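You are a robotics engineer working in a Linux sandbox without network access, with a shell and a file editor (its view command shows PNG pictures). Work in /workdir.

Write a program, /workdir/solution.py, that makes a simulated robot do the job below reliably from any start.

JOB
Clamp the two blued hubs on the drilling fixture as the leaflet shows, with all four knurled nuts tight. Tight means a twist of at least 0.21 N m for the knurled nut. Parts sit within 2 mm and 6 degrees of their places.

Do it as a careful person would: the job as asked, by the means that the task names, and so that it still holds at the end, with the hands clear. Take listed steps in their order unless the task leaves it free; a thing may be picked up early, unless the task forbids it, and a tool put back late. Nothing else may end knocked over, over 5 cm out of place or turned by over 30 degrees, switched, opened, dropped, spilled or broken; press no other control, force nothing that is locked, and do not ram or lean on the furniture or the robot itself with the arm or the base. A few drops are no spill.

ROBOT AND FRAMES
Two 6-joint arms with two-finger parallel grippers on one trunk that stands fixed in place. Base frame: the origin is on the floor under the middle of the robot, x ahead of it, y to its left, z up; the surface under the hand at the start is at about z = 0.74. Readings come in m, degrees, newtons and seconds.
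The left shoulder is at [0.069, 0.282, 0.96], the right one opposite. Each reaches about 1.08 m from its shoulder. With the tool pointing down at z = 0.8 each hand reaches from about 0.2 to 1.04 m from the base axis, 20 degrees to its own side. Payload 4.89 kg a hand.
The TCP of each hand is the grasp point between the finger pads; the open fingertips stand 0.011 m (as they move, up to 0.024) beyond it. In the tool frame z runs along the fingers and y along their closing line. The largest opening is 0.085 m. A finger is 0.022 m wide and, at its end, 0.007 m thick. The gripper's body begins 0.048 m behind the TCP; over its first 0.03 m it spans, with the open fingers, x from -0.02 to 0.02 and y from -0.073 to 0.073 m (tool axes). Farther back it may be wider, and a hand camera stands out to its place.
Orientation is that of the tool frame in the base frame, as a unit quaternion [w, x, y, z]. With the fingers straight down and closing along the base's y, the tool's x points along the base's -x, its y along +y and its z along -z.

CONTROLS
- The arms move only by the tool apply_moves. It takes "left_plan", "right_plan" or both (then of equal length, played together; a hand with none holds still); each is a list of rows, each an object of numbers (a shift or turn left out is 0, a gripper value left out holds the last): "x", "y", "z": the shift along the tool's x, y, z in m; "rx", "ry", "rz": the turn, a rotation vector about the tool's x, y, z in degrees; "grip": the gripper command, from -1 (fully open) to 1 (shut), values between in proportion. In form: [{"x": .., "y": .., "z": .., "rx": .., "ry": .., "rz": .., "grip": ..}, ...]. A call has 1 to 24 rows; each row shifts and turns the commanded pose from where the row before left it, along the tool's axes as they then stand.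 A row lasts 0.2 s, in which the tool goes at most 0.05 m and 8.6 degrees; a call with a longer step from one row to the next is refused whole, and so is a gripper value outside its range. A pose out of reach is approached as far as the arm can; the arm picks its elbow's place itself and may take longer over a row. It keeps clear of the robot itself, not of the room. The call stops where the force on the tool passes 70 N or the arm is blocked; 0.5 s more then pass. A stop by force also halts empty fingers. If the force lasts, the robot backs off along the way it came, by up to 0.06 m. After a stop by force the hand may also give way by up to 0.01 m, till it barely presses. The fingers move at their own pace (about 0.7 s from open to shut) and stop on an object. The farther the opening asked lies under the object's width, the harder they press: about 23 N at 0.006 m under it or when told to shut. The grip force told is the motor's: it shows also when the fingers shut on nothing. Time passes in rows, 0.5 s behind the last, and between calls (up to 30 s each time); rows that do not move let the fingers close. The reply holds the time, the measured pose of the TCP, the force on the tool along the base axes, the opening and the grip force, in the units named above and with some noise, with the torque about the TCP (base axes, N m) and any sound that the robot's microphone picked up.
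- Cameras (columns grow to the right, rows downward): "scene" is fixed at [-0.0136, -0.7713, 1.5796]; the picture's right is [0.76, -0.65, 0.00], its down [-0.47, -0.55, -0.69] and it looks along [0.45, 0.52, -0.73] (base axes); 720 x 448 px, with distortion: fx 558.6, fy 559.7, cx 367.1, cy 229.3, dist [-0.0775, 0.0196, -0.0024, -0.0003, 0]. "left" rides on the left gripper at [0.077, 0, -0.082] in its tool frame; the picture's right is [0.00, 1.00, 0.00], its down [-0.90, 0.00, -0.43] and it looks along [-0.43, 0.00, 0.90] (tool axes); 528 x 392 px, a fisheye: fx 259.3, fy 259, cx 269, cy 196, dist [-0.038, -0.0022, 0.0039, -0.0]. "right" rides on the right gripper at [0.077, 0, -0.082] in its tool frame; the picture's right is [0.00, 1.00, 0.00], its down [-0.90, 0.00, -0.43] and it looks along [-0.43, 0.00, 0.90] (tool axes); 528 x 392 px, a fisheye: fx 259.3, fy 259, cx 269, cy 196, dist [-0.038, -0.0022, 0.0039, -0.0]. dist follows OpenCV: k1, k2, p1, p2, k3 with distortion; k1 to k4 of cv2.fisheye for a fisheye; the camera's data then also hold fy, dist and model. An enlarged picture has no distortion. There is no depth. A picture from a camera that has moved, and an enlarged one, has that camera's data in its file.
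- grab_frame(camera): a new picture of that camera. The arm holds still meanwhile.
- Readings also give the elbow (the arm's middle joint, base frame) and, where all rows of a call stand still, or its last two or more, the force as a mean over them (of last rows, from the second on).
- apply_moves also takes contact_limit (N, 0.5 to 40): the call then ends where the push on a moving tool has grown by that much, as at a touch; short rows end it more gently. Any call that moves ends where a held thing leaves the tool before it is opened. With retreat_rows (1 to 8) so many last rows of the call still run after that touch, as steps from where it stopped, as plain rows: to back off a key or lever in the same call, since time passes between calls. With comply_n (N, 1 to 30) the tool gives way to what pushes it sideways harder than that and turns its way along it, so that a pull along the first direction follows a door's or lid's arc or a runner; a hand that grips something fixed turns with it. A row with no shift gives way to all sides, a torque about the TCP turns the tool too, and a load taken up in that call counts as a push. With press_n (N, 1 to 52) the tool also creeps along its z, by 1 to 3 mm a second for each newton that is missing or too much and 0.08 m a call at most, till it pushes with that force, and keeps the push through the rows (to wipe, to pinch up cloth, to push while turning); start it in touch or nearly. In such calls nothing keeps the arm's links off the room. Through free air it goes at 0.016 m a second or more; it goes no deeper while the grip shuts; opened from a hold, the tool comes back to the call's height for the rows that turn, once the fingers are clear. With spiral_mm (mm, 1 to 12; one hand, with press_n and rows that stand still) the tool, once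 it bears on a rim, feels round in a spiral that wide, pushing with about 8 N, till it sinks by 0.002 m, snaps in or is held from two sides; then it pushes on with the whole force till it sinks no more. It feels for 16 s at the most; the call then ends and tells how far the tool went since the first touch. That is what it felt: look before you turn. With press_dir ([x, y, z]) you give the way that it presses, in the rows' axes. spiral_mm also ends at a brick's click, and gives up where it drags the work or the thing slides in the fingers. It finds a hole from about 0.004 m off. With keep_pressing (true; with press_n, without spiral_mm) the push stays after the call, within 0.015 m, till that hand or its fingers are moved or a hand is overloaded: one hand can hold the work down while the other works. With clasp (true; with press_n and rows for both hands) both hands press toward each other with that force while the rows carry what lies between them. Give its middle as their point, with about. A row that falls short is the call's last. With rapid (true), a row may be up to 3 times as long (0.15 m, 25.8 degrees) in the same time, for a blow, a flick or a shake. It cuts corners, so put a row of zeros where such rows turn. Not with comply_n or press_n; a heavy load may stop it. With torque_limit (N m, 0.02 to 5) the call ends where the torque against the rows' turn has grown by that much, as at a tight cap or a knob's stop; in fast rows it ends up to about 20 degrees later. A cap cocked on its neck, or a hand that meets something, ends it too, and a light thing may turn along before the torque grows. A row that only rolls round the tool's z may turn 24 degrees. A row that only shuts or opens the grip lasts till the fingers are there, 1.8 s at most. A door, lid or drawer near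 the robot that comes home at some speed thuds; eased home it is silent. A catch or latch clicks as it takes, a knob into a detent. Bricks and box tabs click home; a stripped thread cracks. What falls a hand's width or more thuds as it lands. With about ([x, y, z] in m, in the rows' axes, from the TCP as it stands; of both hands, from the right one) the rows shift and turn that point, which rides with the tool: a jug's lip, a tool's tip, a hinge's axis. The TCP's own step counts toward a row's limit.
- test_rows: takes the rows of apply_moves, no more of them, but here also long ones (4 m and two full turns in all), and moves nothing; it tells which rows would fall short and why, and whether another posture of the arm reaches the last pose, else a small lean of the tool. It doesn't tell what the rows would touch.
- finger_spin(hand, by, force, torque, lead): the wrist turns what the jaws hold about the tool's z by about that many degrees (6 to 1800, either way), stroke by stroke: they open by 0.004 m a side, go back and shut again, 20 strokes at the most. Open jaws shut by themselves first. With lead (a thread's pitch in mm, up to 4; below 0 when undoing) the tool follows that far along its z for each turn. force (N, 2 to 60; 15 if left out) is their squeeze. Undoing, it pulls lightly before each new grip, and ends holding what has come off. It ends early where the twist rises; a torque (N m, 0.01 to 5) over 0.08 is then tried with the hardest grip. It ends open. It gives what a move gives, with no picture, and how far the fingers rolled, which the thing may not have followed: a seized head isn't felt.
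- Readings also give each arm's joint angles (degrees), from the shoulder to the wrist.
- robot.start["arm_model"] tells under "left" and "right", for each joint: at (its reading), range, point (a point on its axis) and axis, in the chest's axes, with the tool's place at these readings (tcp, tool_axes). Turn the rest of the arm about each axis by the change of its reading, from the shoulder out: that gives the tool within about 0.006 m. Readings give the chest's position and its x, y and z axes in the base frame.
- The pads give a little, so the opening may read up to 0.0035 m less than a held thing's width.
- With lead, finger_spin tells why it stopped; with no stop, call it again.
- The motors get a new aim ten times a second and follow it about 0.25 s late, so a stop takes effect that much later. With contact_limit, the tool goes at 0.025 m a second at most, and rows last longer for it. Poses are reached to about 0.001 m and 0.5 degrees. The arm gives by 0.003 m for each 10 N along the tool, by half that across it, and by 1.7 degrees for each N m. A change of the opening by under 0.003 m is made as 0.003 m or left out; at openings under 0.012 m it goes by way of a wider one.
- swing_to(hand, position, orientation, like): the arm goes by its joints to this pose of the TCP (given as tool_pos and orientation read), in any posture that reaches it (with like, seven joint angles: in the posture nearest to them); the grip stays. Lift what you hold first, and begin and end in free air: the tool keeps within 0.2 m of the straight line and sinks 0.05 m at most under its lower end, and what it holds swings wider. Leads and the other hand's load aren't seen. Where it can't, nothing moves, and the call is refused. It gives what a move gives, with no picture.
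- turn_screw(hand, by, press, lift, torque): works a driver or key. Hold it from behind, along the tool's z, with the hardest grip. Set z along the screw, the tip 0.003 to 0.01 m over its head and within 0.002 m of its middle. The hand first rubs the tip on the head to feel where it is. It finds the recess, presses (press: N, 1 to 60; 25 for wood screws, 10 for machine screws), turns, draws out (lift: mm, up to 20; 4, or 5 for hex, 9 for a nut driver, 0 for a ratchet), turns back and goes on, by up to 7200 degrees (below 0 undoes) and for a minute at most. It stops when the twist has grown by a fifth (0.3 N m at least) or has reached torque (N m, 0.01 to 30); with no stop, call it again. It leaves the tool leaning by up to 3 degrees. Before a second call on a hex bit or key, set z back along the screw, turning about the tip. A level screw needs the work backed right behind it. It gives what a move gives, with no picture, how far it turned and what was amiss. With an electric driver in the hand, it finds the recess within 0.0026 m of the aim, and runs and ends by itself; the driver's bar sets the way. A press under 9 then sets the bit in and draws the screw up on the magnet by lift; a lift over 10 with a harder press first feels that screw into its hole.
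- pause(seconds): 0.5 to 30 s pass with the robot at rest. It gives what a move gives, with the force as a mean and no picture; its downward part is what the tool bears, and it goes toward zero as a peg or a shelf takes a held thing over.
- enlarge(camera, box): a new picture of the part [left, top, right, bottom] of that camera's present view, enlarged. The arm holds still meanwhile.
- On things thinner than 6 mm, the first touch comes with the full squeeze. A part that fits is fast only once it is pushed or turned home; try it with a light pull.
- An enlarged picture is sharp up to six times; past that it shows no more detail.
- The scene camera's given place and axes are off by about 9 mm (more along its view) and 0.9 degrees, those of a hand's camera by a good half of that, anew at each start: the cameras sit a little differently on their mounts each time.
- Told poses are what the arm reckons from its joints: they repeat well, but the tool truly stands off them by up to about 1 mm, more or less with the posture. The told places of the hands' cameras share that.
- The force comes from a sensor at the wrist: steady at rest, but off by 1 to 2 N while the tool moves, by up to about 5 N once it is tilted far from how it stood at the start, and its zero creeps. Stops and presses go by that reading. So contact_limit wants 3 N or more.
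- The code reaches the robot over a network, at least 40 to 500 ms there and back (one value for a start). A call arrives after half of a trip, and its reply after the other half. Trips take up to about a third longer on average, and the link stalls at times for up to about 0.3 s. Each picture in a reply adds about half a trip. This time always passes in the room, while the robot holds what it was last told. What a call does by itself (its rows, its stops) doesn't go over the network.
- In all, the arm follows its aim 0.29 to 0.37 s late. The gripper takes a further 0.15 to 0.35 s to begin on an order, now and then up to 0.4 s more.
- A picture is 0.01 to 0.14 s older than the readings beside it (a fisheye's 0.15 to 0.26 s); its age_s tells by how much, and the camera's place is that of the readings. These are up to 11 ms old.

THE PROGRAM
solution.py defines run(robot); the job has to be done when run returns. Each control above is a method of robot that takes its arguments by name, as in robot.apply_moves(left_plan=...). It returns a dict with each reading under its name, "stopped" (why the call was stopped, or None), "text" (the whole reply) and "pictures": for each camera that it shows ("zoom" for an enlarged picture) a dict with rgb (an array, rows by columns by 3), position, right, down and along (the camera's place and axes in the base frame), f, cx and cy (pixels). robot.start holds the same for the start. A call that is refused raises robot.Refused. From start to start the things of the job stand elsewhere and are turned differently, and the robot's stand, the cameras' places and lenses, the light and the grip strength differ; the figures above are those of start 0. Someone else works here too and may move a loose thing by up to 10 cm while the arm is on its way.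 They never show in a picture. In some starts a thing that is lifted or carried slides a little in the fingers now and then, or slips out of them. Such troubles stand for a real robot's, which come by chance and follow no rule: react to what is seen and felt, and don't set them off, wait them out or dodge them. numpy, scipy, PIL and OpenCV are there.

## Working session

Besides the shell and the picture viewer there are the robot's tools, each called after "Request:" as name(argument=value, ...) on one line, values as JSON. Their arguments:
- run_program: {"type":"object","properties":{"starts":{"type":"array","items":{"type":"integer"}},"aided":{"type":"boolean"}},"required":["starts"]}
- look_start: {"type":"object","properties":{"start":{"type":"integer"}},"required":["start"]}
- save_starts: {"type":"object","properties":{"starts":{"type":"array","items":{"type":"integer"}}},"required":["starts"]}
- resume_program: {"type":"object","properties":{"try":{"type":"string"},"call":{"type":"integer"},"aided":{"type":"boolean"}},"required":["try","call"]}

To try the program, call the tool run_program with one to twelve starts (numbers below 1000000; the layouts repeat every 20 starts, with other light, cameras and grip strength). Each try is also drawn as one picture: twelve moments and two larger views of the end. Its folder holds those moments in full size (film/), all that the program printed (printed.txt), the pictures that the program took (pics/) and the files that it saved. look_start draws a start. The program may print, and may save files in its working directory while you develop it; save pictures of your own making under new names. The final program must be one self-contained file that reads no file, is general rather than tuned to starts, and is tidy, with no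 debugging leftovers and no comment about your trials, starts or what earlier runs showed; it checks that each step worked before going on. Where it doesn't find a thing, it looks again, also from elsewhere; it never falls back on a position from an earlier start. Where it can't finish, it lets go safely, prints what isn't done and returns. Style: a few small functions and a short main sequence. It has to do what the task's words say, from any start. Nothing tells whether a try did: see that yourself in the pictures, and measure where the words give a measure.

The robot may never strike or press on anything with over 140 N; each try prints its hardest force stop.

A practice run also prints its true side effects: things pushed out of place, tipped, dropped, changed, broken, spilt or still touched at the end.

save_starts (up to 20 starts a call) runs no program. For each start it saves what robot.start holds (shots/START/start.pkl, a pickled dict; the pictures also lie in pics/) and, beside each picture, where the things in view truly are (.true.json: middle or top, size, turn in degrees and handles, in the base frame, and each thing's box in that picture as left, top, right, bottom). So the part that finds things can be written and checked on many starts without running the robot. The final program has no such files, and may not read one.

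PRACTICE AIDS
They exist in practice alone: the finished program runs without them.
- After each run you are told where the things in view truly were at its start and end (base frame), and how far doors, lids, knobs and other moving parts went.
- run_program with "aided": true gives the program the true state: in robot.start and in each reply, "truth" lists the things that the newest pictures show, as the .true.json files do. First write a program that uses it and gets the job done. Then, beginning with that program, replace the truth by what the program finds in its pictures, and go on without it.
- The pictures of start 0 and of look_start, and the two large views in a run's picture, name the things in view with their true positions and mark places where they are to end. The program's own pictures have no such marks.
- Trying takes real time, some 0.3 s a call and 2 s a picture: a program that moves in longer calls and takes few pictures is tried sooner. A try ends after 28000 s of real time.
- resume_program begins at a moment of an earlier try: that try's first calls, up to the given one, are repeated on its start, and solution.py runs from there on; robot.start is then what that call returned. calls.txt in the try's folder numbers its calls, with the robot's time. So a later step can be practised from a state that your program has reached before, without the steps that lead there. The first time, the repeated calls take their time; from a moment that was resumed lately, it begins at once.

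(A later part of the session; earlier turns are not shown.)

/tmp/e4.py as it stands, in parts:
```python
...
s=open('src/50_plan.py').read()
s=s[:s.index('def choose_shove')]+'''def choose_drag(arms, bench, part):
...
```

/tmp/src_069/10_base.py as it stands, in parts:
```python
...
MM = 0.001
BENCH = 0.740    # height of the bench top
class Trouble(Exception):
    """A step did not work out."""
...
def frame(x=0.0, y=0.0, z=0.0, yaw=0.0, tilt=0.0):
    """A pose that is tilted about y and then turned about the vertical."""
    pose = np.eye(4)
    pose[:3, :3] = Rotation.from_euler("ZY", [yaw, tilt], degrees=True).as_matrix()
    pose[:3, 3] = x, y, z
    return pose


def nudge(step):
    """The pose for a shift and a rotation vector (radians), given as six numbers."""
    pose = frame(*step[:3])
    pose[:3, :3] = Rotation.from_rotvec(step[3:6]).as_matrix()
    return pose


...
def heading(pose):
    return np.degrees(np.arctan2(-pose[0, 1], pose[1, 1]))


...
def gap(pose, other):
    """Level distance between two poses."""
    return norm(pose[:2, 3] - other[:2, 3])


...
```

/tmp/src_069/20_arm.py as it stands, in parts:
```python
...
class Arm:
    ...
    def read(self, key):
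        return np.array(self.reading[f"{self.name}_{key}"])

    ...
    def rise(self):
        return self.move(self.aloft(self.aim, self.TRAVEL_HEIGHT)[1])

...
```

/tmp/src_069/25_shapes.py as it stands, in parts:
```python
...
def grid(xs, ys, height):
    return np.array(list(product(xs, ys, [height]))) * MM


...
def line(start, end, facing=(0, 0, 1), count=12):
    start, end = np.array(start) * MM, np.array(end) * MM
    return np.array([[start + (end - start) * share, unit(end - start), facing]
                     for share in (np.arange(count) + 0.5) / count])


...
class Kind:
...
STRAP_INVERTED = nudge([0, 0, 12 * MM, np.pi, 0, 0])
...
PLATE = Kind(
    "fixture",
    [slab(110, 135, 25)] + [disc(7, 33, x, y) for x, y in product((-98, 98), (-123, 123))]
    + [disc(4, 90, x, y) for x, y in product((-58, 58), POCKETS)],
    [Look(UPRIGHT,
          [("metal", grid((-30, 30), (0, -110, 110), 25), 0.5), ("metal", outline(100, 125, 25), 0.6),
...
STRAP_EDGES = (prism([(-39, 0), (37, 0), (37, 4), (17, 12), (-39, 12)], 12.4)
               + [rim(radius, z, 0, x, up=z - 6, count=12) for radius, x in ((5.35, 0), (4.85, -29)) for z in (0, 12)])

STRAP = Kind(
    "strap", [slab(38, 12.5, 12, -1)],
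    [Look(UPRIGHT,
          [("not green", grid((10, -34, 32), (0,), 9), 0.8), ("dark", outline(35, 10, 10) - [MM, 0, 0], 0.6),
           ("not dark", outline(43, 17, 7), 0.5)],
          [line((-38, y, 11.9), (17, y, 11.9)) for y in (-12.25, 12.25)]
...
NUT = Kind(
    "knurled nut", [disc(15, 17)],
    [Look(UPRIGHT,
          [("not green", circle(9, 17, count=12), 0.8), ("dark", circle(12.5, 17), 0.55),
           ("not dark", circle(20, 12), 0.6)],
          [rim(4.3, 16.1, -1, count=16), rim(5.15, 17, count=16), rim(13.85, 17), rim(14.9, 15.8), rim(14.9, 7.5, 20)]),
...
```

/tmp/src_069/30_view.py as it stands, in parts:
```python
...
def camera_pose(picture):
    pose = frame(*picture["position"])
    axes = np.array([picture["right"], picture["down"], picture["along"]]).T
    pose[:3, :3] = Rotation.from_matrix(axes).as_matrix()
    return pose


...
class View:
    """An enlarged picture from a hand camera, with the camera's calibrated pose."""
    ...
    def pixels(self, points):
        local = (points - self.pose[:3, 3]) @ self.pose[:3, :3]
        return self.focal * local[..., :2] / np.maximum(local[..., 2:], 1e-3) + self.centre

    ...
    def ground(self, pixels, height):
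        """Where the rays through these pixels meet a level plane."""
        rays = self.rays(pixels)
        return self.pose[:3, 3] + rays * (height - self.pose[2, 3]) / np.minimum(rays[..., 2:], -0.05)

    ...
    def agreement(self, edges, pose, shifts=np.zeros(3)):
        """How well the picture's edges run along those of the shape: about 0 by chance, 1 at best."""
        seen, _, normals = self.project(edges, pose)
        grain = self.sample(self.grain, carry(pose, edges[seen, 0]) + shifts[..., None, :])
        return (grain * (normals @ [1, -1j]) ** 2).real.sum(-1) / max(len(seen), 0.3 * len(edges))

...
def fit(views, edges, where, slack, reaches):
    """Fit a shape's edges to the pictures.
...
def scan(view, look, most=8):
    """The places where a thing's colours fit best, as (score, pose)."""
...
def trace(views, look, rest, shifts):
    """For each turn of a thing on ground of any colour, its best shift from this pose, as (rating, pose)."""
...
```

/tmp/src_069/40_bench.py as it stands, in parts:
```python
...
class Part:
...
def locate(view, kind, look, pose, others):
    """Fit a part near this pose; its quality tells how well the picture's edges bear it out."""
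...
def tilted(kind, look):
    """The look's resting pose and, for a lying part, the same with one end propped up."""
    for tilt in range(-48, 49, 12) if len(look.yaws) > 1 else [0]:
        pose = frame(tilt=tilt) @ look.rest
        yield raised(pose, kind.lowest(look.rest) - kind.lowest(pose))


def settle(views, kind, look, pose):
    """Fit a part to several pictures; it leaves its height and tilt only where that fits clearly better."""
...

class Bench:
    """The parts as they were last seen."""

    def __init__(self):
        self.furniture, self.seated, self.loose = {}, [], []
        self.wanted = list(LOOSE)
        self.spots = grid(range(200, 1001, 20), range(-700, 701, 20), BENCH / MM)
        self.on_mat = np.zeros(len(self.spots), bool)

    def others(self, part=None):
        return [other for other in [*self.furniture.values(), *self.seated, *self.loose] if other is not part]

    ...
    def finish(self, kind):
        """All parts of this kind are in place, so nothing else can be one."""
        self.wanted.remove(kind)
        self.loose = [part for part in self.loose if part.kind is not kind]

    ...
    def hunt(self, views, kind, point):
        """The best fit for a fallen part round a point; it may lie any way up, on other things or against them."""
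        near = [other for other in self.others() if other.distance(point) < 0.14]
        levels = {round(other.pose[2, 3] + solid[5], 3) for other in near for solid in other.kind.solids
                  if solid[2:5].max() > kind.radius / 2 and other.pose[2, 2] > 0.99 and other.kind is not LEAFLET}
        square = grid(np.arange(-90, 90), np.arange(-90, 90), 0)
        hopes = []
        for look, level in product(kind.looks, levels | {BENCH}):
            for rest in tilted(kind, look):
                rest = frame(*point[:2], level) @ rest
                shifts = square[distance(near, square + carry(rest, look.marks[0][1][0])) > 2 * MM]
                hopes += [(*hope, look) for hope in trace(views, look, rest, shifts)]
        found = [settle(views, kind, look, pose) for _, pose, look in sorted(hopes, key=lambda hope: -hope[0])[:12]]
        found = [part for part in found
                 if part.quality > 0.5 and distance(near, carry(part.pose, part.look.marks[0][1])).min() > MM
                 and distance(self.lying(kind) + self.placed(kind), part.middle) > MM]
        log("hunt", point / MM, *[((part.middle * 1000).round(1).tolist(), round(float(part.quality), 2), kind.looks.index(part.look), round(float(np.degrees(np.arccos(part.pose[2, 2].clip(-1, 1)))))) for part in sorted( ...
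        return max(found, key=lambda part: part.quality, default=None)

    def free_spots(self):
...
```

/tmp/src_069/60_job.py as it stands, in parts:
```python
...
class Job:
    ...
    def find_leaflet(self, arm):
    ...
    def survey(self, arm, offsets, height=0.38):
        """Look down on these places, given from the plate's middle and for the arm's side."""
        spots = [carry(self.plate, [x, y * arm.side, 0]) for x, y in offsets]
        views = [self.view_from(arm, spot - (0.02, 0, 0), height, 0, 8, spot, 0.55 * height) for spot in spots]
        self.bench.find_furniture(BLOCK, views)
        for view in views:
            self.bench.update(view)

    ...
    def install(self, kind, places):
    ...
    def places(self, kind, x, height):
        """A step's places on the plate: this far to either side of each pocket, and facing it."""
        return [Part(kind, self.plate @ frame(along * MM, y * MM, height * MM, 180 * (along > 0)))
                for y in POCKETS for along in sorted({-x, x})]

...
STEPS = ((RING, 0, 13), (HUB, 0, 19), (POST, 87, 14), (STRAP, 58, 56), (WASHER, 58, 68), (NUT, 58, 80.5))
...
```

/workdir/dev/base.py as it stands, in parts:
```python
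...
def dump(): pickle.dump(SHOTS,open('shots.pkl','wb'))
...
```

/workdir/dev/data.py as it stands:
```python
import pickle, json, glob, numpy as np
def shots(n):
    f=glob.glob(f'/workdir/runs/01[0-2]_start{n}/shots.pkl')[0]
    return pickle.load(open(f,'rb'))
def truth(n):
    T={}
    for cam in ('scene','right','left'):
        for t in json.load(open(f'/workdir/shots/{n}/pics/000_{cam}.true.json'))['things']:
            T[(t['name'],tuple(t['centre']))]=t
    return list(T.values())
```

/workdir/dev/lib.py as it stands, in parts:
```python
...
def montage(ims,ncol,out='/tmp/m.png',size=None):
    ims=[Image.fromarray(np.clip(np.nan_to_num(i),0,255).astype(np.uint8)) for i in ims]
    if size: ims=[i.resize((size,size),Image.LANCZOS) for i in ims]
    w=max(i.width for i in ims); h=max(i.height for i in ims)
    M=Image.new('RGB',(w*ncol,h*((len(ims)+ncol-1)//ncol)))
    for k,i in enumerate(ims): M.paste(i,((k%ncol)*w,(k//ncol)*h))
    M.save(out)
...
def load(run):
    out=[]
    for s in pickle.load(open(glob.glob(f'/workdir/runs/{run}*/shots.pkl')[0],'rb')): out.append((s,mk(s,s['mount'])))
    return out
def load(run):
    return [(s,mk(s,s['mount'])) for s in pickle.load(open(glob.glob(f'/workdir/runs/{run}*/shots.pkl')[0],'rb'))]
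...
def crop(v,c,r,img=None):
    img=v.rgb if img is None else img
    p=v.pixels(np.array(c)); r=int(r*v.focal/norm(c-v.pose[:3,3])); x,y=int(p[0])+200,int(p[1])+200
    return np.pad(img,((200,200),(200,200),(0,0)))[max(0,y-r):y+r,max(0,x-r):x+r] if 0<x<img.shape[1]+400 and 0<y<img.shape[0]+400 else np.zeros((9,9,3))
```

```bash
cd /workdir && cat > /tmp/strap/off.py <<'E'
import sys; sys.path.insert(0,'/workdir/dev')
from lib import *
import json, os
CAM=camera_pose(dict(position=[0.077,0,-0.082],right=[0,1,0],down=[-0.9026,0,-0.4305],along=[-0.4305,0,0.9026]))
def pics(run):
    out=[]
    for f in sorted(glob.glob(f'/workdir/runs/{run}/pics/*_zoom.png')):
        p=json.load(open(f[:-3]+'json')); p['rgb']=np.array(Image.open(f).convert('RGB')); out.append(p)
    return out
def vw(p,mount=np.eye(4),opening=0.085): return View(p,camera_pose(p)@inv(CAM),opening,mount,np.eye(4))
def calib(P,first=2):
    look=PLATE.looks[0]; mount=np.eye(4)
    plate=scan(vw(P[0]),look,most=1)[0][1]
    far=[vw(p) for p in P[first:first+3]]; near=[vw(p) for p in P[first+3:first+7]]
    rough=[pose[:3,3] for view in far for _,pose in scan(view,look,most=1) if gap(pose,plate)<0.06]
    plate=frame(*np.mean(rough or [plate[:3,3]],0),heading(plate))
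    for views,reaches in ((far,(40,30,15,8,4,2)),(far+near,(4,2,1,0.5))):
        for v in views: v.pose=v.told@mount
        pl=lambda n,s=plate: s@frame(*n[:2],yaw=n[2])
        n=fit(views,look.edges,lambda n,view: view.pose@inv(view.pose@nudge(n[3:]))@pl(n),[0.02,0.02,5,0.01,0.01,0.01,0.02,0.02,0.02],reaches)
        mount=mount@nudge(n[3:]); plate=pl(n)
    return mount,plate
E
cat > /tmp/strap/a.py <<'E'
exec(open('/tmp/strap/off.py').read())
P=pics('069_start307'); mount,plate=calib(P); print(plate[:3,3],heading(plate))
pickle.dump((mount,plate),open('/tmp/strap/c307.pkl','wb'))
for a in (65,79,85):
    V=[vw(p,mount) for p in P[a:a+3]]
    point=np.mean([v.ground(v.size/2.,BENCH) for v in V],0)
    square=grid(np.arange(-45,45),np.arange(-45,45),0); hopes=[]
    for look in STRAP.looks:
        for rest in tilted(STRAP,look):
            hopes+=[(*h,look) for h in trace(V,look,frame(*point[:2],BENCH)@rest,square)]
    print(a,point)
    for r,pose,look in sorted(hopes,key=lambda h:-h[0])[:12]:
        p=settle(V,STRAP,look,pose)
        print('  ',round(r,2),STRAP.looks.index(look),round(p.quality,2),p.middle*1000,np.degrees(np.arccos(p.pose[2,2].clip(-1,1))).round(),np.degrees(np.arctan2(p.pose[1,0],p.pose[0,0])).round(1))
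E
time python3 /tmp/strap/a.py
```

```text
[ 0.446 -0.05   0.74 ] -0.05903702512225004
65 [ 0.453 -0.261  0.74 ]
   0.89 0 0.91 [ 453.272 -260.262  746.   ] 0.0 -7.2
   0.86 1 0.87 [ 453.564 -260.268  746.   ] 180.0 -7.2
   0.73 0 0.91 [ 453.384 -260.277  746.   ] 0.0 -7.2
   0.68 1 0.69 [ 452.888 -260.536  749.424] 168.0 -5.7
   0.66 1 0.81 [ 453.267 -260.997  746.   ] 180.0 -8.9
   0.64 1 0.67 [ 451.46  -259.965  746.   ] 180.0 172.8
   0.64 0 0.77 [ 453.835 -260.261  751.412] 8.0 -7.7
   0.58 0 0.62 [ 453.84  -262.255  753.977] 12.0 -10.7
   0.58 0 0.69 [ 453.245 -258.231  746.   ] 0.0 -2.9
   0.56 1 0.6 [ 453.939 -262.19   753.977] 168.0 -10.7
   0.55 1 0.63 [ 454.04  -260.563  752.204] 171.0 -7.5
   0.52 1 0.66 [ 453.452 -259.223  746.   ] 180.0 -2.3
79 [ 0.359 -0.435  0.74 ]
   0.91 0 0.92 [ 359.778 -434.617  746.   ] 0.0 -89.0
   0.87 1 0.89 [ 359.422 -434.873  746.   ] 180.0 -89.5
   0.75 0 0.92 [ 359.701 -434.615  746.   ] 0.0 -88.6
   0.68 1 0.7 [ 359.146 -433.794  749.424] 168.0 -88.8
   0.68 1 0.67 [ 359.272 -432.78   746.   ] 180.0 91.2
   0.65 1 0.83 [ 360.193 -434.704  746.   ] 180.0 -87.1
   0.63 0 0.79 [ 358.953 -434.936  749.412] 5.0 -90.3
   0.62 0 0.92 [ 359.363 -434.655  746.   ] 0.0 -90.1
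   0.62 1 0.66 [ 359.199 -435.255  750.421] 169.0 -88.2
   0.56 1 0.56 [ 359.078 -436.671  749.424] 168.0 91.4
   0.55 1 0.59 [ 361.126 -435.373  753.977] 168.0 -85.5
   0.55 1 0.63 [ 358.948 -434.791  746.   ] 180.0 -94.5
85 [ 0.483 -0.322  0.74 ]
   0.87 0 0.91 [ 482.442 -321.397  746.   ] 0.0 7.8
   0.85 1 0.92 [ 482.535 -321.452  746.   ] 180.0 7.7
   0.78 0 0.91 [ 482.511 -321.38   746.   ] 0.0 8.0
   0.77 1 0.91 [ 482.713 -321.291  746.   ] 180.0 8.2
   0.66 1 0.71 [ 481.768 -321.111  746.689] 169.0 6.5
   0.65 1 0.67 [ 482.072 -321.525  746.   ] 180.0 -172.1
   0.65 0 0.73 [ 482.178 -321.972  750.279] 6.0 6.7
   0.62 0 0.73 [ 482.39  -320.557  751.141] 8.0 9.6
   0.61 1 0.71 [ 483.258 -321.572  751.727] 172.0 7.1
   0.6 1 0.62 [ 483.124 -319.824  752.706] 170.0 10.6
   0.6 1 0.7 [ 481.824 -321.523  746.373] 169.0 10.2
   0.55 1 0.56 [ 482.859 -321.432  746.   ] 180.0 -169.1
real	0m36.626s
user	0m36.442s
sys	0m0.372s
```

```bash
cd /workdir && cat > /tmp/strap/b.py <<'E'
exec(open('/tmp/strap/off.py').read())
def nose_edges(x0=25,n=6):
    z0=12-(x0-17)*0.4
    e=[]
    for y in (-12.4,12.4):
        e+=[line((x0,y,z0),(37,y,4),f,n) for f in ((0.4,0,1),(0,y,0))]
        e+=[line((x0,y,0),(37,y,0),f,n) for f in ((0,0,-1),(0,y,0))]
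    e+=[line((37,-11,4),(37,11,4),f,n) for f in ((0.4,0,1),(1,0,0))]
    e+=[line((37,-11,0),(37,11,0),f,n) for f in ((0,0,-1),(1,0,0))]
    return np.vstack(e)
SETS={'x>20':STRAP_EDGES and np.vstack(STRAP_EDGES)[np.vstack(STRAP_EDGES)[:,0,0]>0.020],'own':nose_edges()}
BODY=np.vstack(STRAP_EDGES); BODY=BODY[BODY[:,0,0]<0.0175]
def both(V,pose):
    return {k:[round(float(np.mean([v.agreement(E,p) for v in V])),2) for p in (pose,pose@STRAP_INVERTED)] for k,E in SETS.items()}
if __name__=='__main__':
  P=pics('069_start307'); mount,plate=pickle.load(open('/tmp/strap/c307.pkl','rb'))
  cases=[([vw(p,mount) for p in P[a:a+3]],frame(x*MM,y*MM,BENCH,yaw)@frame(MM*1)) for a,x,y,yaw in ((65,453.3,-260.3,-7.2),(79,359.8,-434.6,-89),(85,482.4,-321.4,7.8))]
  for c in pickle.load(open('/tmp/strap/cases.pkl','rb')):
    V=[mk(s,s['mount']) for s in c['shots']]
    m=np.array(eval(c['text'])[0])*MM
    hopes=list(trace(V,STRAP.looks[0],frame(*m[:2],BENCH),grid(np.arange(-20,20),np.arange(-20,20),0)))
    cases.append((V,max(hopes,key=lambda h:h[0])[1]))
  for V,pose in cases:
    for k in (0,1):
        p=settle(V,STRAP,STRAP.looks[k],pose@(STRAP_INVERTED if k else np.eye(4)))
        up=p.pose@(STRAP_INVERTED if k else np.eye(4))
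        print(k,round(p.quality,2),both(V,up),[both([v],up)['own'] for v in V])
E
python3 /tmp/strap/b.py
```

```text
0 0.91 {'x>20': [0.88, 0.65], 'own': [0.81, 0.55]} [[0.8, 0.34], [0.81, 0.5], [0.83, 0.8]]
1 0.87 {'x>20': [0.87, 0.63], 'own': [0.81, 0.54]} [[0.78, 0.35], [0.81, 0.47], [0.83, 0.79]]
0 0.93 {'x>20': [0.9, 0.71], 'own': [0.87, 0.66]} [[0.87, 0.6], [0.85, 0.43], [0.88, 0.96]]
1 0.89 {'x>20': [0.88, 0.68], 'own': [0.85, 0.66]} [[0.87, 0.48], [0.82, 0.56], [0.87, 0.94]]
0 0.91 {'x>20': [0.87, 0.69], 'own': [0.79, 0.61]} [[0.8, 0.62], [0.74, 0.47], [0.84, 0.75]]
1 0.92 {'x>20': [0.88, 0.7], 'own': [0.8, 0.58]} [[0.83, 0.5], [0.72, 0.46], [0.86, 0.78]]
0 0.83 {'x>20': [0.8, 0.58], 'own': [0.74, 0.47]} [[0.75, 0.59], [0.7, 0.39], [0.76, 0.44]]
1 0.78 {'x>20': [0.77, 0.55], 'own': [0.7, 0.43]} [[0.68, 0.45], [0.67, 0.28], [0.75, 0.56]]
0 0.89 {'x>20': [0.9, 0.72], 'own': [0.84, 0.61]} [[0.85, 0.49], [0.9, 0.93], [0.76, 0.41]]
1 0.87 {'x>20': [0.9, 0.72], 'own': [0.84, 0.61]} [[0.84, 0.48], [0.9, 0.93], [0.77, 0.42]]
0 0.93 {'x>20': [0.88, 0.61], 'own': [0.85, 0.58]} [[0.8, 0.47], [0.86, 0.4], [0.88, 0.86]]
1 0.84 {'x>20': [0.87, 0.58], 'own': [0.82, 0.56]} [[0.78, 0.4], [0.83, 0.42], [0.87, 0.85]]
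```

```bash
cd /workdir && cat > /tmp/strap/c.py <<'E'
exec(open('/tmp/strap/off.py').read())
import re
ALL=np.vstack(STRAP_EDGES); NOSE=ALL[ALL[:,0,0]>0.020]
def test(v,m):
    hopes=list(trace([v],STRAP.looks[0],frame(*m[:2],BENCH),grid(np.arange(-18,19,1.5),np.arange(-18,19,1.5),0)))
    if not hopes: return None
    p=locate(v,STRAP,STRAP.looks[0],max(hopes,key=lambda h:h[0])[1],[])
    return p.quality,v.agreement(NOSE,p.pose),v.agreement(NOSE,p.pose@STRAP_INVERTED)
if sys.argv[1]=='0':
    P=pics('069_start307'); mount,plate=pickle.load(open('/tmp/strap/c307.pkl','rb'))
    for n,o in ((59,.035),(63,.035),(69,.035),(73,.035),(77,.035),(83,.035),(89,.085),(96,.085),(97,.035),(98,.035)):
        v=vw(P[n],mount,o); print('307',n,np.round(test(v,v.ground(v.size/2.,BENCH+0.006)),2),flush=True)
ds=[d for d in sorted(glob.glob('/workdir/runs/0[45]*')) if os.path.exists(d+'/shots.pkl')][::-1][int(sys.argv[1]):44:2]
R=[]
for d in ds:
    S=pickle.load(open(d+'/shots.pkl','rb'))
    for l in open(d+'/log.txt'):
        m=re.match(r'\d+ #(\d+) plan strap',l)
        if m and int(m.group(1))+1<len(S):
            s=S[int(m.group(1))+1]
            if s['tag']!='approach': continue
            r=test(mk(s,s['mount']),s['point'])
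            if r: R.append(r)
            if not r or r[1]-r[2]<0.1: print(os.path.basename(d),m.group(1),r and np.round(r,2),flush=True)
R=np.array(R); print(len(R),'margin percentiles',np.percentile(R[:,1]-R[:,2],[0,2,10,50,90]))
E
(timeout 400 python3 /tmp/strap/c.py 0 > /tmp/strap/c0.txt 2>&1 & timeout 400 python3 /tmp/strap/c.py 1 > /tmp/strap/c1.txt 2>&1; wait); cat /tmp/strap/c0.txt /tmp/strap/c1.txt; awk '$4=="enlarge"{n++; if(n>=84&&n<=101) printf "%s:%s ", n-1, $1}' runs/069_start307/calls.txt
```

```text
307 59 [0.8  0.75 0.48]
307 63 [0.69 0.76 0.09]
307 69 [0.7  0.76 0.11]
307 73 [0.78 0.8  0.09]
307 77 [0.88 0.84 0.49]
307 83 [0.81 0.8  0.13]
307 89 [0.87 0.85 0.27]
307 96 [0.89 0.34 0.7 ]
307 97 [0.86 0.73 0.85]
307 98 [0.74 0.53 0.63]
8 margin percentiles [0.163 0.164 0.17  0.452 0.712]
049_start188 76 None
045_start151 72 [0.74 0.43 0.36]
13 margin percentiles [0.076 0.088 0.143 0.498 0.67 ]
83:303 84:313 85:316 86:318 87:320 88:325 89:327 90:337 91:342 92:344 93:353 94:358 95:360 96:370 97:374 98:376 99:382 100:388 
```

```bash
cd /workdir && python3 - <<'E'
def sub(p,a,b):
    s=open(p).read(); assert s.count(a)==1,(p,a,s.count(a)); open(p,'w').write(s.replace(a,b))
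sub('src/25_shapes.py','''for z in (0, 12)])

STRAP = Kind(''','''for z in (0, 12)])
STRAP_NOSE = np.array([edge for edge in np.vstack(STRAP_EDGES) if edge[0, 0] > 20 * MM])

STRAP = Kind(''')
sub('src/40_bench.py','''class Bench:
''','''def way_up(views, part):
    """The part itself, or a strap turned over if its bevelled nose says so; its other edges are alike both ways."""
    turned = part.pose @ STRAP_INVERTED
    if part.kind is STRAP:
        gain = np.mean([view.agreement(STRAP_NOSE, turned) - view.agreement(STRAP_NOSE, part.pose) for view in views])
        log("way up", len(views), STRAP.looks.index(part.look), part.quality, gain)
        if gain > 0.03:
            return replace(part, pose=turned, look=max(STRAP.looks, key=lambda look: look.rest[2, :3] @ turned[2, :3]))
    return part


class Bench:
''')
sub('src/40_bench.py','''        return max(found, key=lambda part: part.quality, default=None)
''','''        return way_up(views, max(found, key=lambda part: part.quality)) if found else None
''')
E
grep -n "def approach" -A28 src/60_job.py
```

```text
143:    def approach(self, plan):
144-        """Go down over the part in two steps, checking each time that it still lies there."""
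145-        arm, part, grip = self.use(plan.arm), plan.part, plan.grip
146-        planned, top = part.pose, max(carry(part.pose, part.look.edges[:, 0])[:, 2])
147-        tip = carry(plan.start @ grip.tool, [0, 0, fingertip(grip.width)])[2]
148-        for height in (max(BENCH + 0.105, top + 0.03), top + 0.012):
149-            hover = raised(plan.start @ grip.tool, height - tip)
150-            if height > top + 0.02:
151-                arm.travel(hover)
152-                arm.set_opening(grip.width + PLAY)
153-                self.bench.update(arm.look(part.middle, 0.1))
154-            else:
155-                arm.move(hover, 0.02)
156-                seen = locate(arm.look(part.middle, 0.05), part.kind, part.look, part.pose, self.bench.others(part))
157-                log("look", (seen.pose - planned)[:2, 3] / MM, (seen.pose - part.pose)[:2, 3] / MM, wrap(heading(seen.pose) - heading(part.pose)), seen.quality)
158-                if seen.quality > 0.4 and gap(seen.pose, part.pose) < 3 * MM:
159-                    part.pose = seen.pose
160-                elif len(part.failed) < 2:
161-                    raise Trouble(f"the {part.kind.name} is not where it was")
162-            if part not in self.bench.loose or gap(part.pose, planned) > 6 * MM:
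163-                raise Trouble(f"the {part.kind.name} has moved")
164-            plan.start, planned = part.pose @ inv(planned) @ plan.start, part.pose
165-            if crowding(self.bench.others(part), grip, raised(plan.start @ grip.tool, 0.3 * MM)) == np.inf:
166-                raise Trouble(f"there is no room round the {part.kind.name}")
167-
168-    def take(self, plan):
169-        """Close the jaws on the part; returns its pose in the tool frame."""
170-        arm, grip = plan.arm, plan.grip
171-        tool = plan.start @ grip.tool
```

```bash
cd /workdir && python3 - <<'E'
def sub(p,a,b):
    s=open(p).read(); assert s.count(a)==1,(p,a,s.count(a)); open(p,'w').write(s.replace(a,b))
sub('src/60_job.py','''                seen = locate(arm.look(part.middle, 0.05), part.kind, part.look, part.pose, self.bench.others(part))
''','''                view = arm.look(part.middle, 0.05)
                seen = way_up([view], locate(view, part.kind, part.look, part.pose, self.bench.others(part)))
''')
sub('src/60_job.py','''                if seen.quality > 0.4 and gap(seen.pose, part.pose) < 3 * MM:
                    part.pose = seen.pose
                elif len(part.failed) < 2:
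                    raise Trouble(f"the {part.kind.name} is not where it was")
''','''                if seen.quality > 0.4 and gap(seen.pose, part.pose) < 3 * MM and seen.look is part.look:
                    part.pose = seen.pose
                elif len(part.failed) < 2:
                    raise Trouble(f"the {part.kind.name} does not lie as it seemed to")
''')
E
cat > /tmp/strap/d.py <<'E'
exec(open('/tmp/strap/off.py').read())
P=pics('069_start307'); m1,p1=calib(P,2); m2,p2=calib(P,14)
head='''
def run(robot):
    s = robot.start
    if 'arm_model' not in s:
        s['arm_model'] = {n: {'point': [[0.06, 0.42 * k, 0.0]]} for n, k in (('left', 1), ('right', -1))}
    if 'left' not in s.get('pictures', {}) or 'right' not in s.get('pictures', {}):
        s['pictures'] = {n: robot.grab_frame(camera=n)['pictures'][n] for n in ('left', 'right')}
    job = Job(robot)
    for arm in job.arms: arm.rise()
    first, second = job.arms
'''
body=f'''    first.mount, second.mount = np.array({m1.tolist()}), np.array({m2.tolist()})
    job.bench.furniture[PLATE] = Part(PLATE, np.array({p1.tolist()}))
    second.bias = job.plate @ inv(np.array({p2.tolist()})); second.aim = second.pose
    for kind, x, h in STEPS[:4]:
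        job.bench.seated += job.places(kind, x, h)
    place = job.bench.seated.pop()
    for kind, x, h in STEPS[:3]: job.bench.finish(kind)
    job.find_leaflet(first)
    job.survey(first, ((-0.1, 0.18), (-0.1, 0.45), (0.16, 0.45), (0.16, 0.2), (0.16, 0.02)))
    job.install(STRAP, [place])
    print(''.join(l[:150].rstrip() + '\\n' for l in open('log.txt') if not any(w in l for w in ('STOP', ' fit ', ' take ', ' lower '))))
'''
open('/tmp/probe_head.py','w').write(head)
open('/tmp/probe_307.py','w').write(head+body); print(p1[:3,3],p2[:3,3])
E
python3 /tmp/strap/d.py && bash dev/build.sh /tmp/probe_307.py && echo ok
```

```text
[ 0.446 -0.05   0.74 ] [ 0.445 -0.049  0.74 ]
ok
```

Request:
resume_program(try="069_start307", call=370)

```text
start 307: the program ran to its end; ended at 949 s after 93 calls; force stops 0; side effects: none; picture: runs/070_start307/film.png
truly, at the start (base frame, m): nest ring middle [0.304, 0.095, 0.756], turned 110.0 degrees; blued hub middle [0.597, -0.178, 0.776], turned -5.0 degrees; nest ring middle [0.381, 0.443, 0.756], turned 161.0 degrees; blued hub middle [0.475, -0.392, 0.776], turned -36.0 degrees; heel post middle [0.708, 0.235, 0.765], turned 15.0 degrees; strap clamp middle [0.564, -0.288, 0.746], turned -72.0 degrees; thick washer middle [0.475, 0.287, 0.768], turned -91.0 degrees; heel post middle [0.645, 0.236, 0.765], turned -35.0 degrees; strap clamp middle [0.451, -0.259, 0.746], turned 82.0 degrees; thick washer middle [0.475, 0.237, 0.768], turned -91.0 degrees; heel post middle [0.315, 0.172, 0.765], turned -65.0 degrees; strap clamp middle [0.356, -0.432, 0.746], turned -6.0 degrees; thick washer middle [0.474, 0.187, 0.768], turned -91.0 degrees; heel post middle [0.632, -0.011, 0.765], turned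 150.0 degrees; strap clamp middle [0.344, -0.288, 0.746], turned -28.0 degrees; thick washer middle [0.473, 0.137, 0.768], turned -91.0 degrees
truly, at the end (base frame, m): nest ring middle [0.446, 0.015, 0.769], turned 139.0 degrees; blued hub middle [0.445, -0.116, 0.795], turned 10.0 degrees; nest ring middle [0.445, -0.115, 0.769], turned 85.0 degrees; blued hub middle [0.446, 0.015, 0.795], turned 13.0 degrees; heel post middle [0.532, -0.115, 0.779], turned -16.0 degrees; strap clamp middle [0.505, -0.115, 0.802], turned -90.0 degrees; thick washer middle [0.475, 0.287, 0.768], turned -91.0 degrees; heel post middle [0.358, 0.015, 0.779], turned -65.0 degrees; strap clamp middle [0.385, -0.115, 0.802], turned 90.0 degrees; thick washer middle [0.475, 0.237, 0.768], turned -91.0 degrees; heel post middle [0.358, -0.115, 0.779], turned -95.0 degrees; strap clamp middle [0.505, 0.015, 0.802], turned -90.0 degrees; thick washer middle [0.474, 0.187, 0.768], turned -91.0 degrees; heel post middle [0.532, 0.015, 0.779], turned 151.0 degrees; strap clamp middle [0.385, 0.015, 0.802], turned 90.0 degrees; thick washer middle [0.473, 0.137, 0.768], turned -91.0 degrees
784 #6 plan strap right [0.540 -0.300] 2.47 25.00 0 -4 [0.504 0.015] True
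798 #8 way up 1 0 0.77 0.25
798 #8 look [0.4 0.2] [0.4 0.2] 179.69 0.77
798 #8 TROUBLE the strap does not lie as it seemed to
804 #9   around ('strap', [539.0, -300.0, 746.0], 0.91)
804 #9 plan strap right [0.539 -0.300] 7.17 25.00 0 8 [0.504 0.015] True
812 #11 way up 1 0 0.76 0.39
812 #11 look [0.2 -0.0] [0.2 -0.0] 179.79 0.76
812 #11 TROUBLE the strap does not lie as it seemed to
819 #12   around ('strap', [540.0, -301.0, 746.0], 0.91)
832 #15 hunt [540.0 -300.7 746.0] ([540.1, -300.8, 746.0], 0.91, 0, 0)
832 #15 way up 3 0 0.91 0.21
832 #15 plan strap right [0.540 -0.301] 39.90 76.00 -35 -1 [0.440 -0.360] 3
867 #17 way up 1 1 0.91 -0.86
867 #17 look [0.3 -0.0] [0.3 -0.0] 0.34 0.91
881 #18 confirm [0.7 -1.1] 0.76
881 #18 plan strap right [0.440 -0.360] 33.97 76.00 -35 -1 [0.640 -0.260] 0
902 #20 way up 1 3 0.81 -0.94
902 #20 look [0.3 -0.0] [0.3 -0.0] -0.11 0.81
920 #21 confirm [1.0 0.2] 0.81
920 #21 plan strap right [0.640 -0.260] 3.08 25.00 0 -4 [0.504 0.015] True
930 #23 way up 1 0 0.88 -0.21
930 #23 look [-0.1 0.4] [-0.1 0.4] -0.14 0.88
949 #25 confirm [0.6 0.0] 0.84
```

```bash
cd /workdir && cat > /tmp/nuts.py <<'E'
import glob, sys
from PIL import Image, ImageDraw
W=150; ds=sorted(glob.glob(f'/workdir/runs/{sys.argv[1]}_*'))
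M=Image.new('RGB',(W*12,W*((len(ds)+2)//3)))
for k,d in enumerate(ds):
    fs=sorted(glob.glob(d+'/pics/*_zoom.png')); print(d[-3:],len(fs),end='; ')
    for j,f in enumerate(fs[-4:]):
        i=Image.open(f).convert('RGB').rotate(180); w=i.width
        i=i.crop((w*.17,w*.17,w*.83,w*.83)).resize((W,W),Image.LANCZOS).point(lambda v:int(255*(v/255)**0.7))
        if not j: ImageDraw.Draw(i).text((3,3),d[-3:],fill=(255,255,0))
        M.paste(i,(((k%3)*4+j)*W,(k//3)*W))
M.save('/tmp/nuts.png')
E
python3 /tmp/nuts.py 069; python3 dev/final.py; cp solution.py /tmp/final_071.py; rm -rf /tmp/src_071; cp -r src /tmp/src_071; diff /tmp/final_069.py solution.py
```

```text
301 145; 302 110; 303 110; 305 130; 306 110; 307 137; 309 112; 313 124; 314 159; 316 122; 318 116; 319 111; once []
1596 lines; long: []
493a494
> STRAP_NOSE = np.array([edge for edge in np.vstack(STRAP_EDGES) if edge[0, 0] > 20 * MM])
848a850,859
> def way_up(views, part):
>     """The part itself, or a strap turned over if its bevelled nose says so; its other edges are alike both ways."""
>     turned = part.pose @ STRAP_INVERTED
>     if part.kind is STRAP:
>         gain = np.mean([view.agreement(STRAP_NOSE, turned) - view.agreement(STRAP_NOSE, part.pose) for view in views])
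>         if gain > 0.03:
>             return replace(part, pose=turned, look=max(STRAP.looks, key=lambda look: look.rest[2, :3] @ turned[2, :3]))
>     return part
> 
> 
969c980
<         return max(found, key=lambda part: part.quality, default=None)
---
>         return way_up(views, max(found, key=lambda part: part.quality)) if found else None
1292,1293c1303,1305
<                 seen = locate(arm.look(part.middle, 0.05), part.kind, part.look, part.pose, self.bench.others(part))
<                 if seen.quality > 0.4 and gap(seen.pose, part.pose) < 3 * MM:
---
>                 view = arm.look(part.middle, 0.05)
>                 seen = way_up([view], locate(view, part.kind, part.look, part.pose, self.bench.others(part)))
>                 if seen.quality > 0.4 and gap(seen.pose, part.pose) < 3 * MM and seen.look is part.look:
1296c1308
<                     raise Trouble(f"the {part.kind.name} is not where it was")
---
>                     raise Trouble(f"the {part.kind.name} does not lie as it seemed to")
```

View /tmp/nuts.png

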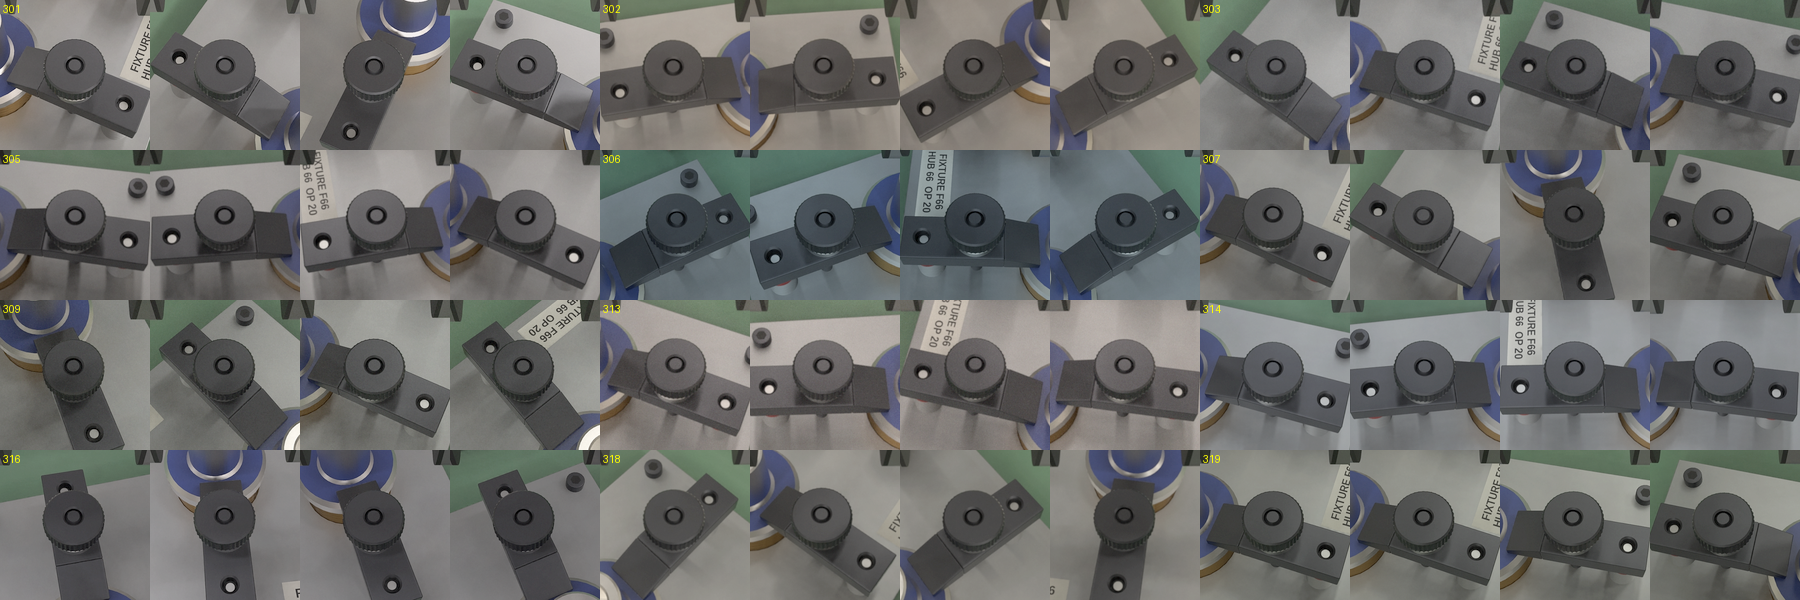

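```bash
cd /workdir && cat > /tmp/strap/n.py <<'E'
exec(open('/tmp/strap/off.py').read())
import re
ims=[]; count=0
for d in sorted(glob.glob('/workdir/runs/0[2-6]*')):
    if not (os.path.exists(d+'/log.txt') and os.path.exists(d+'/shots.pkl')): continue
    kind=None; hits=[]
    for l in open(d+'/log.txt'):
        m=re.match(r'\d+ #(\d+) plan (\w+)',l)
        if m: kind=m.group(2)
        m=re.match(r'\d+ #(\d+) hunt \[(.*?)\] (\(.*)',l)
        if m and kind=='knurled': hits.append((int(m.group(1)),m.group(3)))
    if not hits: continue
    S=pickle.load(open(d+'/shots.pkl','rb'))
    for n,t in hits[:3]:
        V=[mk(s,s['mount']) for s in S[n-3:n]]; m=np.array(eval(t)[0])*MM; out=[]
        if m[2]>BENCH+0.02: continue
        for look in NUT.looks:
            hopes=list(trace(V,look,frame(*m[:2],BENCH)@look.rest,grid(np.arange(-18,19),np.arange(-18,19),0)))
            out.append(round(float(settle(V,NUT,look,max(hopes,key=lambda h:h[0])[1]).quality),2) if hopes else None)
        print(len(ims),os.path.basename(d),n,t,'upright/rim/inverted',out,flush=True)
        p=V[1].pixels(m).astype(int); ims.append(255*(V[1].rgb[max(p[1]-50,0):p[1]+50,max(p[0]-50,0):p[0]+50][::-1,::-1]/255)**0.65)
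montage(ims,10,'/tmp/m.png',150)
E
timeout 300 python3 /tmp/strap/n.py
```

```text
0 031_start119 113 ([513.1, 382.4, 748.5], 0.82, 0, 0) upright/rim/inverted [0.81, 0.35, 0.49]
1 033_start125 108 ([305.3, 88.9, 748.5], 0.91, 0, 0) upright/rim/inverted [0.91, 0.38, 0.54]
2 045_start148 32 ([945.9, 45.0, 748.5], 0.89, 0, 0) upright/rim/inverted [0.89, 0.59, 0.5]
3 045_start148 131 ([694.3, 281.6, 748.5], 0.77, 2, 180) upright/rim/inverted [0.67, 0.32, 0.77]
4 049_start168 111 ([735.5, -340.9, 748.5], 0.83, 2, 180) upright/rim/inverted [0.69, 0.35, 0.83]
5 049_start168 133 ([658.3, -290.9, 754.6], 0.91, 1, 90) upright/rim/inverted [None, 0.91, None]
6 049_start208 114 ([686.7, 264.6, 748.5], 0.92, 0, 0) upright/rim/inverted [0.92, 0.39, 0.55]
7 051_start175 12 ([720.9, -22.8, 749.0], 1.19, 1, 90) upright/rim/inverted [None, 0.29, None]
8 051_start175 16 ([740.4, -18.3, 749.0], 1.34, 1, 90) upright/rim/inverted [None, None, None]
```

View /tmp/m.png

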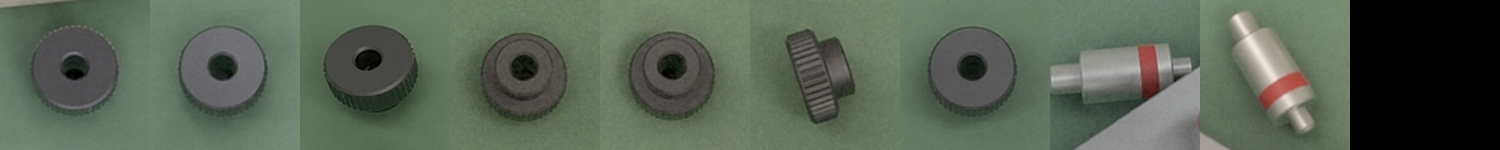

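```bash
cd /workdir && cmp solution.py /tmp/final_071.py && echo clean-build && ls runs | grep -cE "start4[0-9][0-9]$"
```

```text
clean-build
0
```

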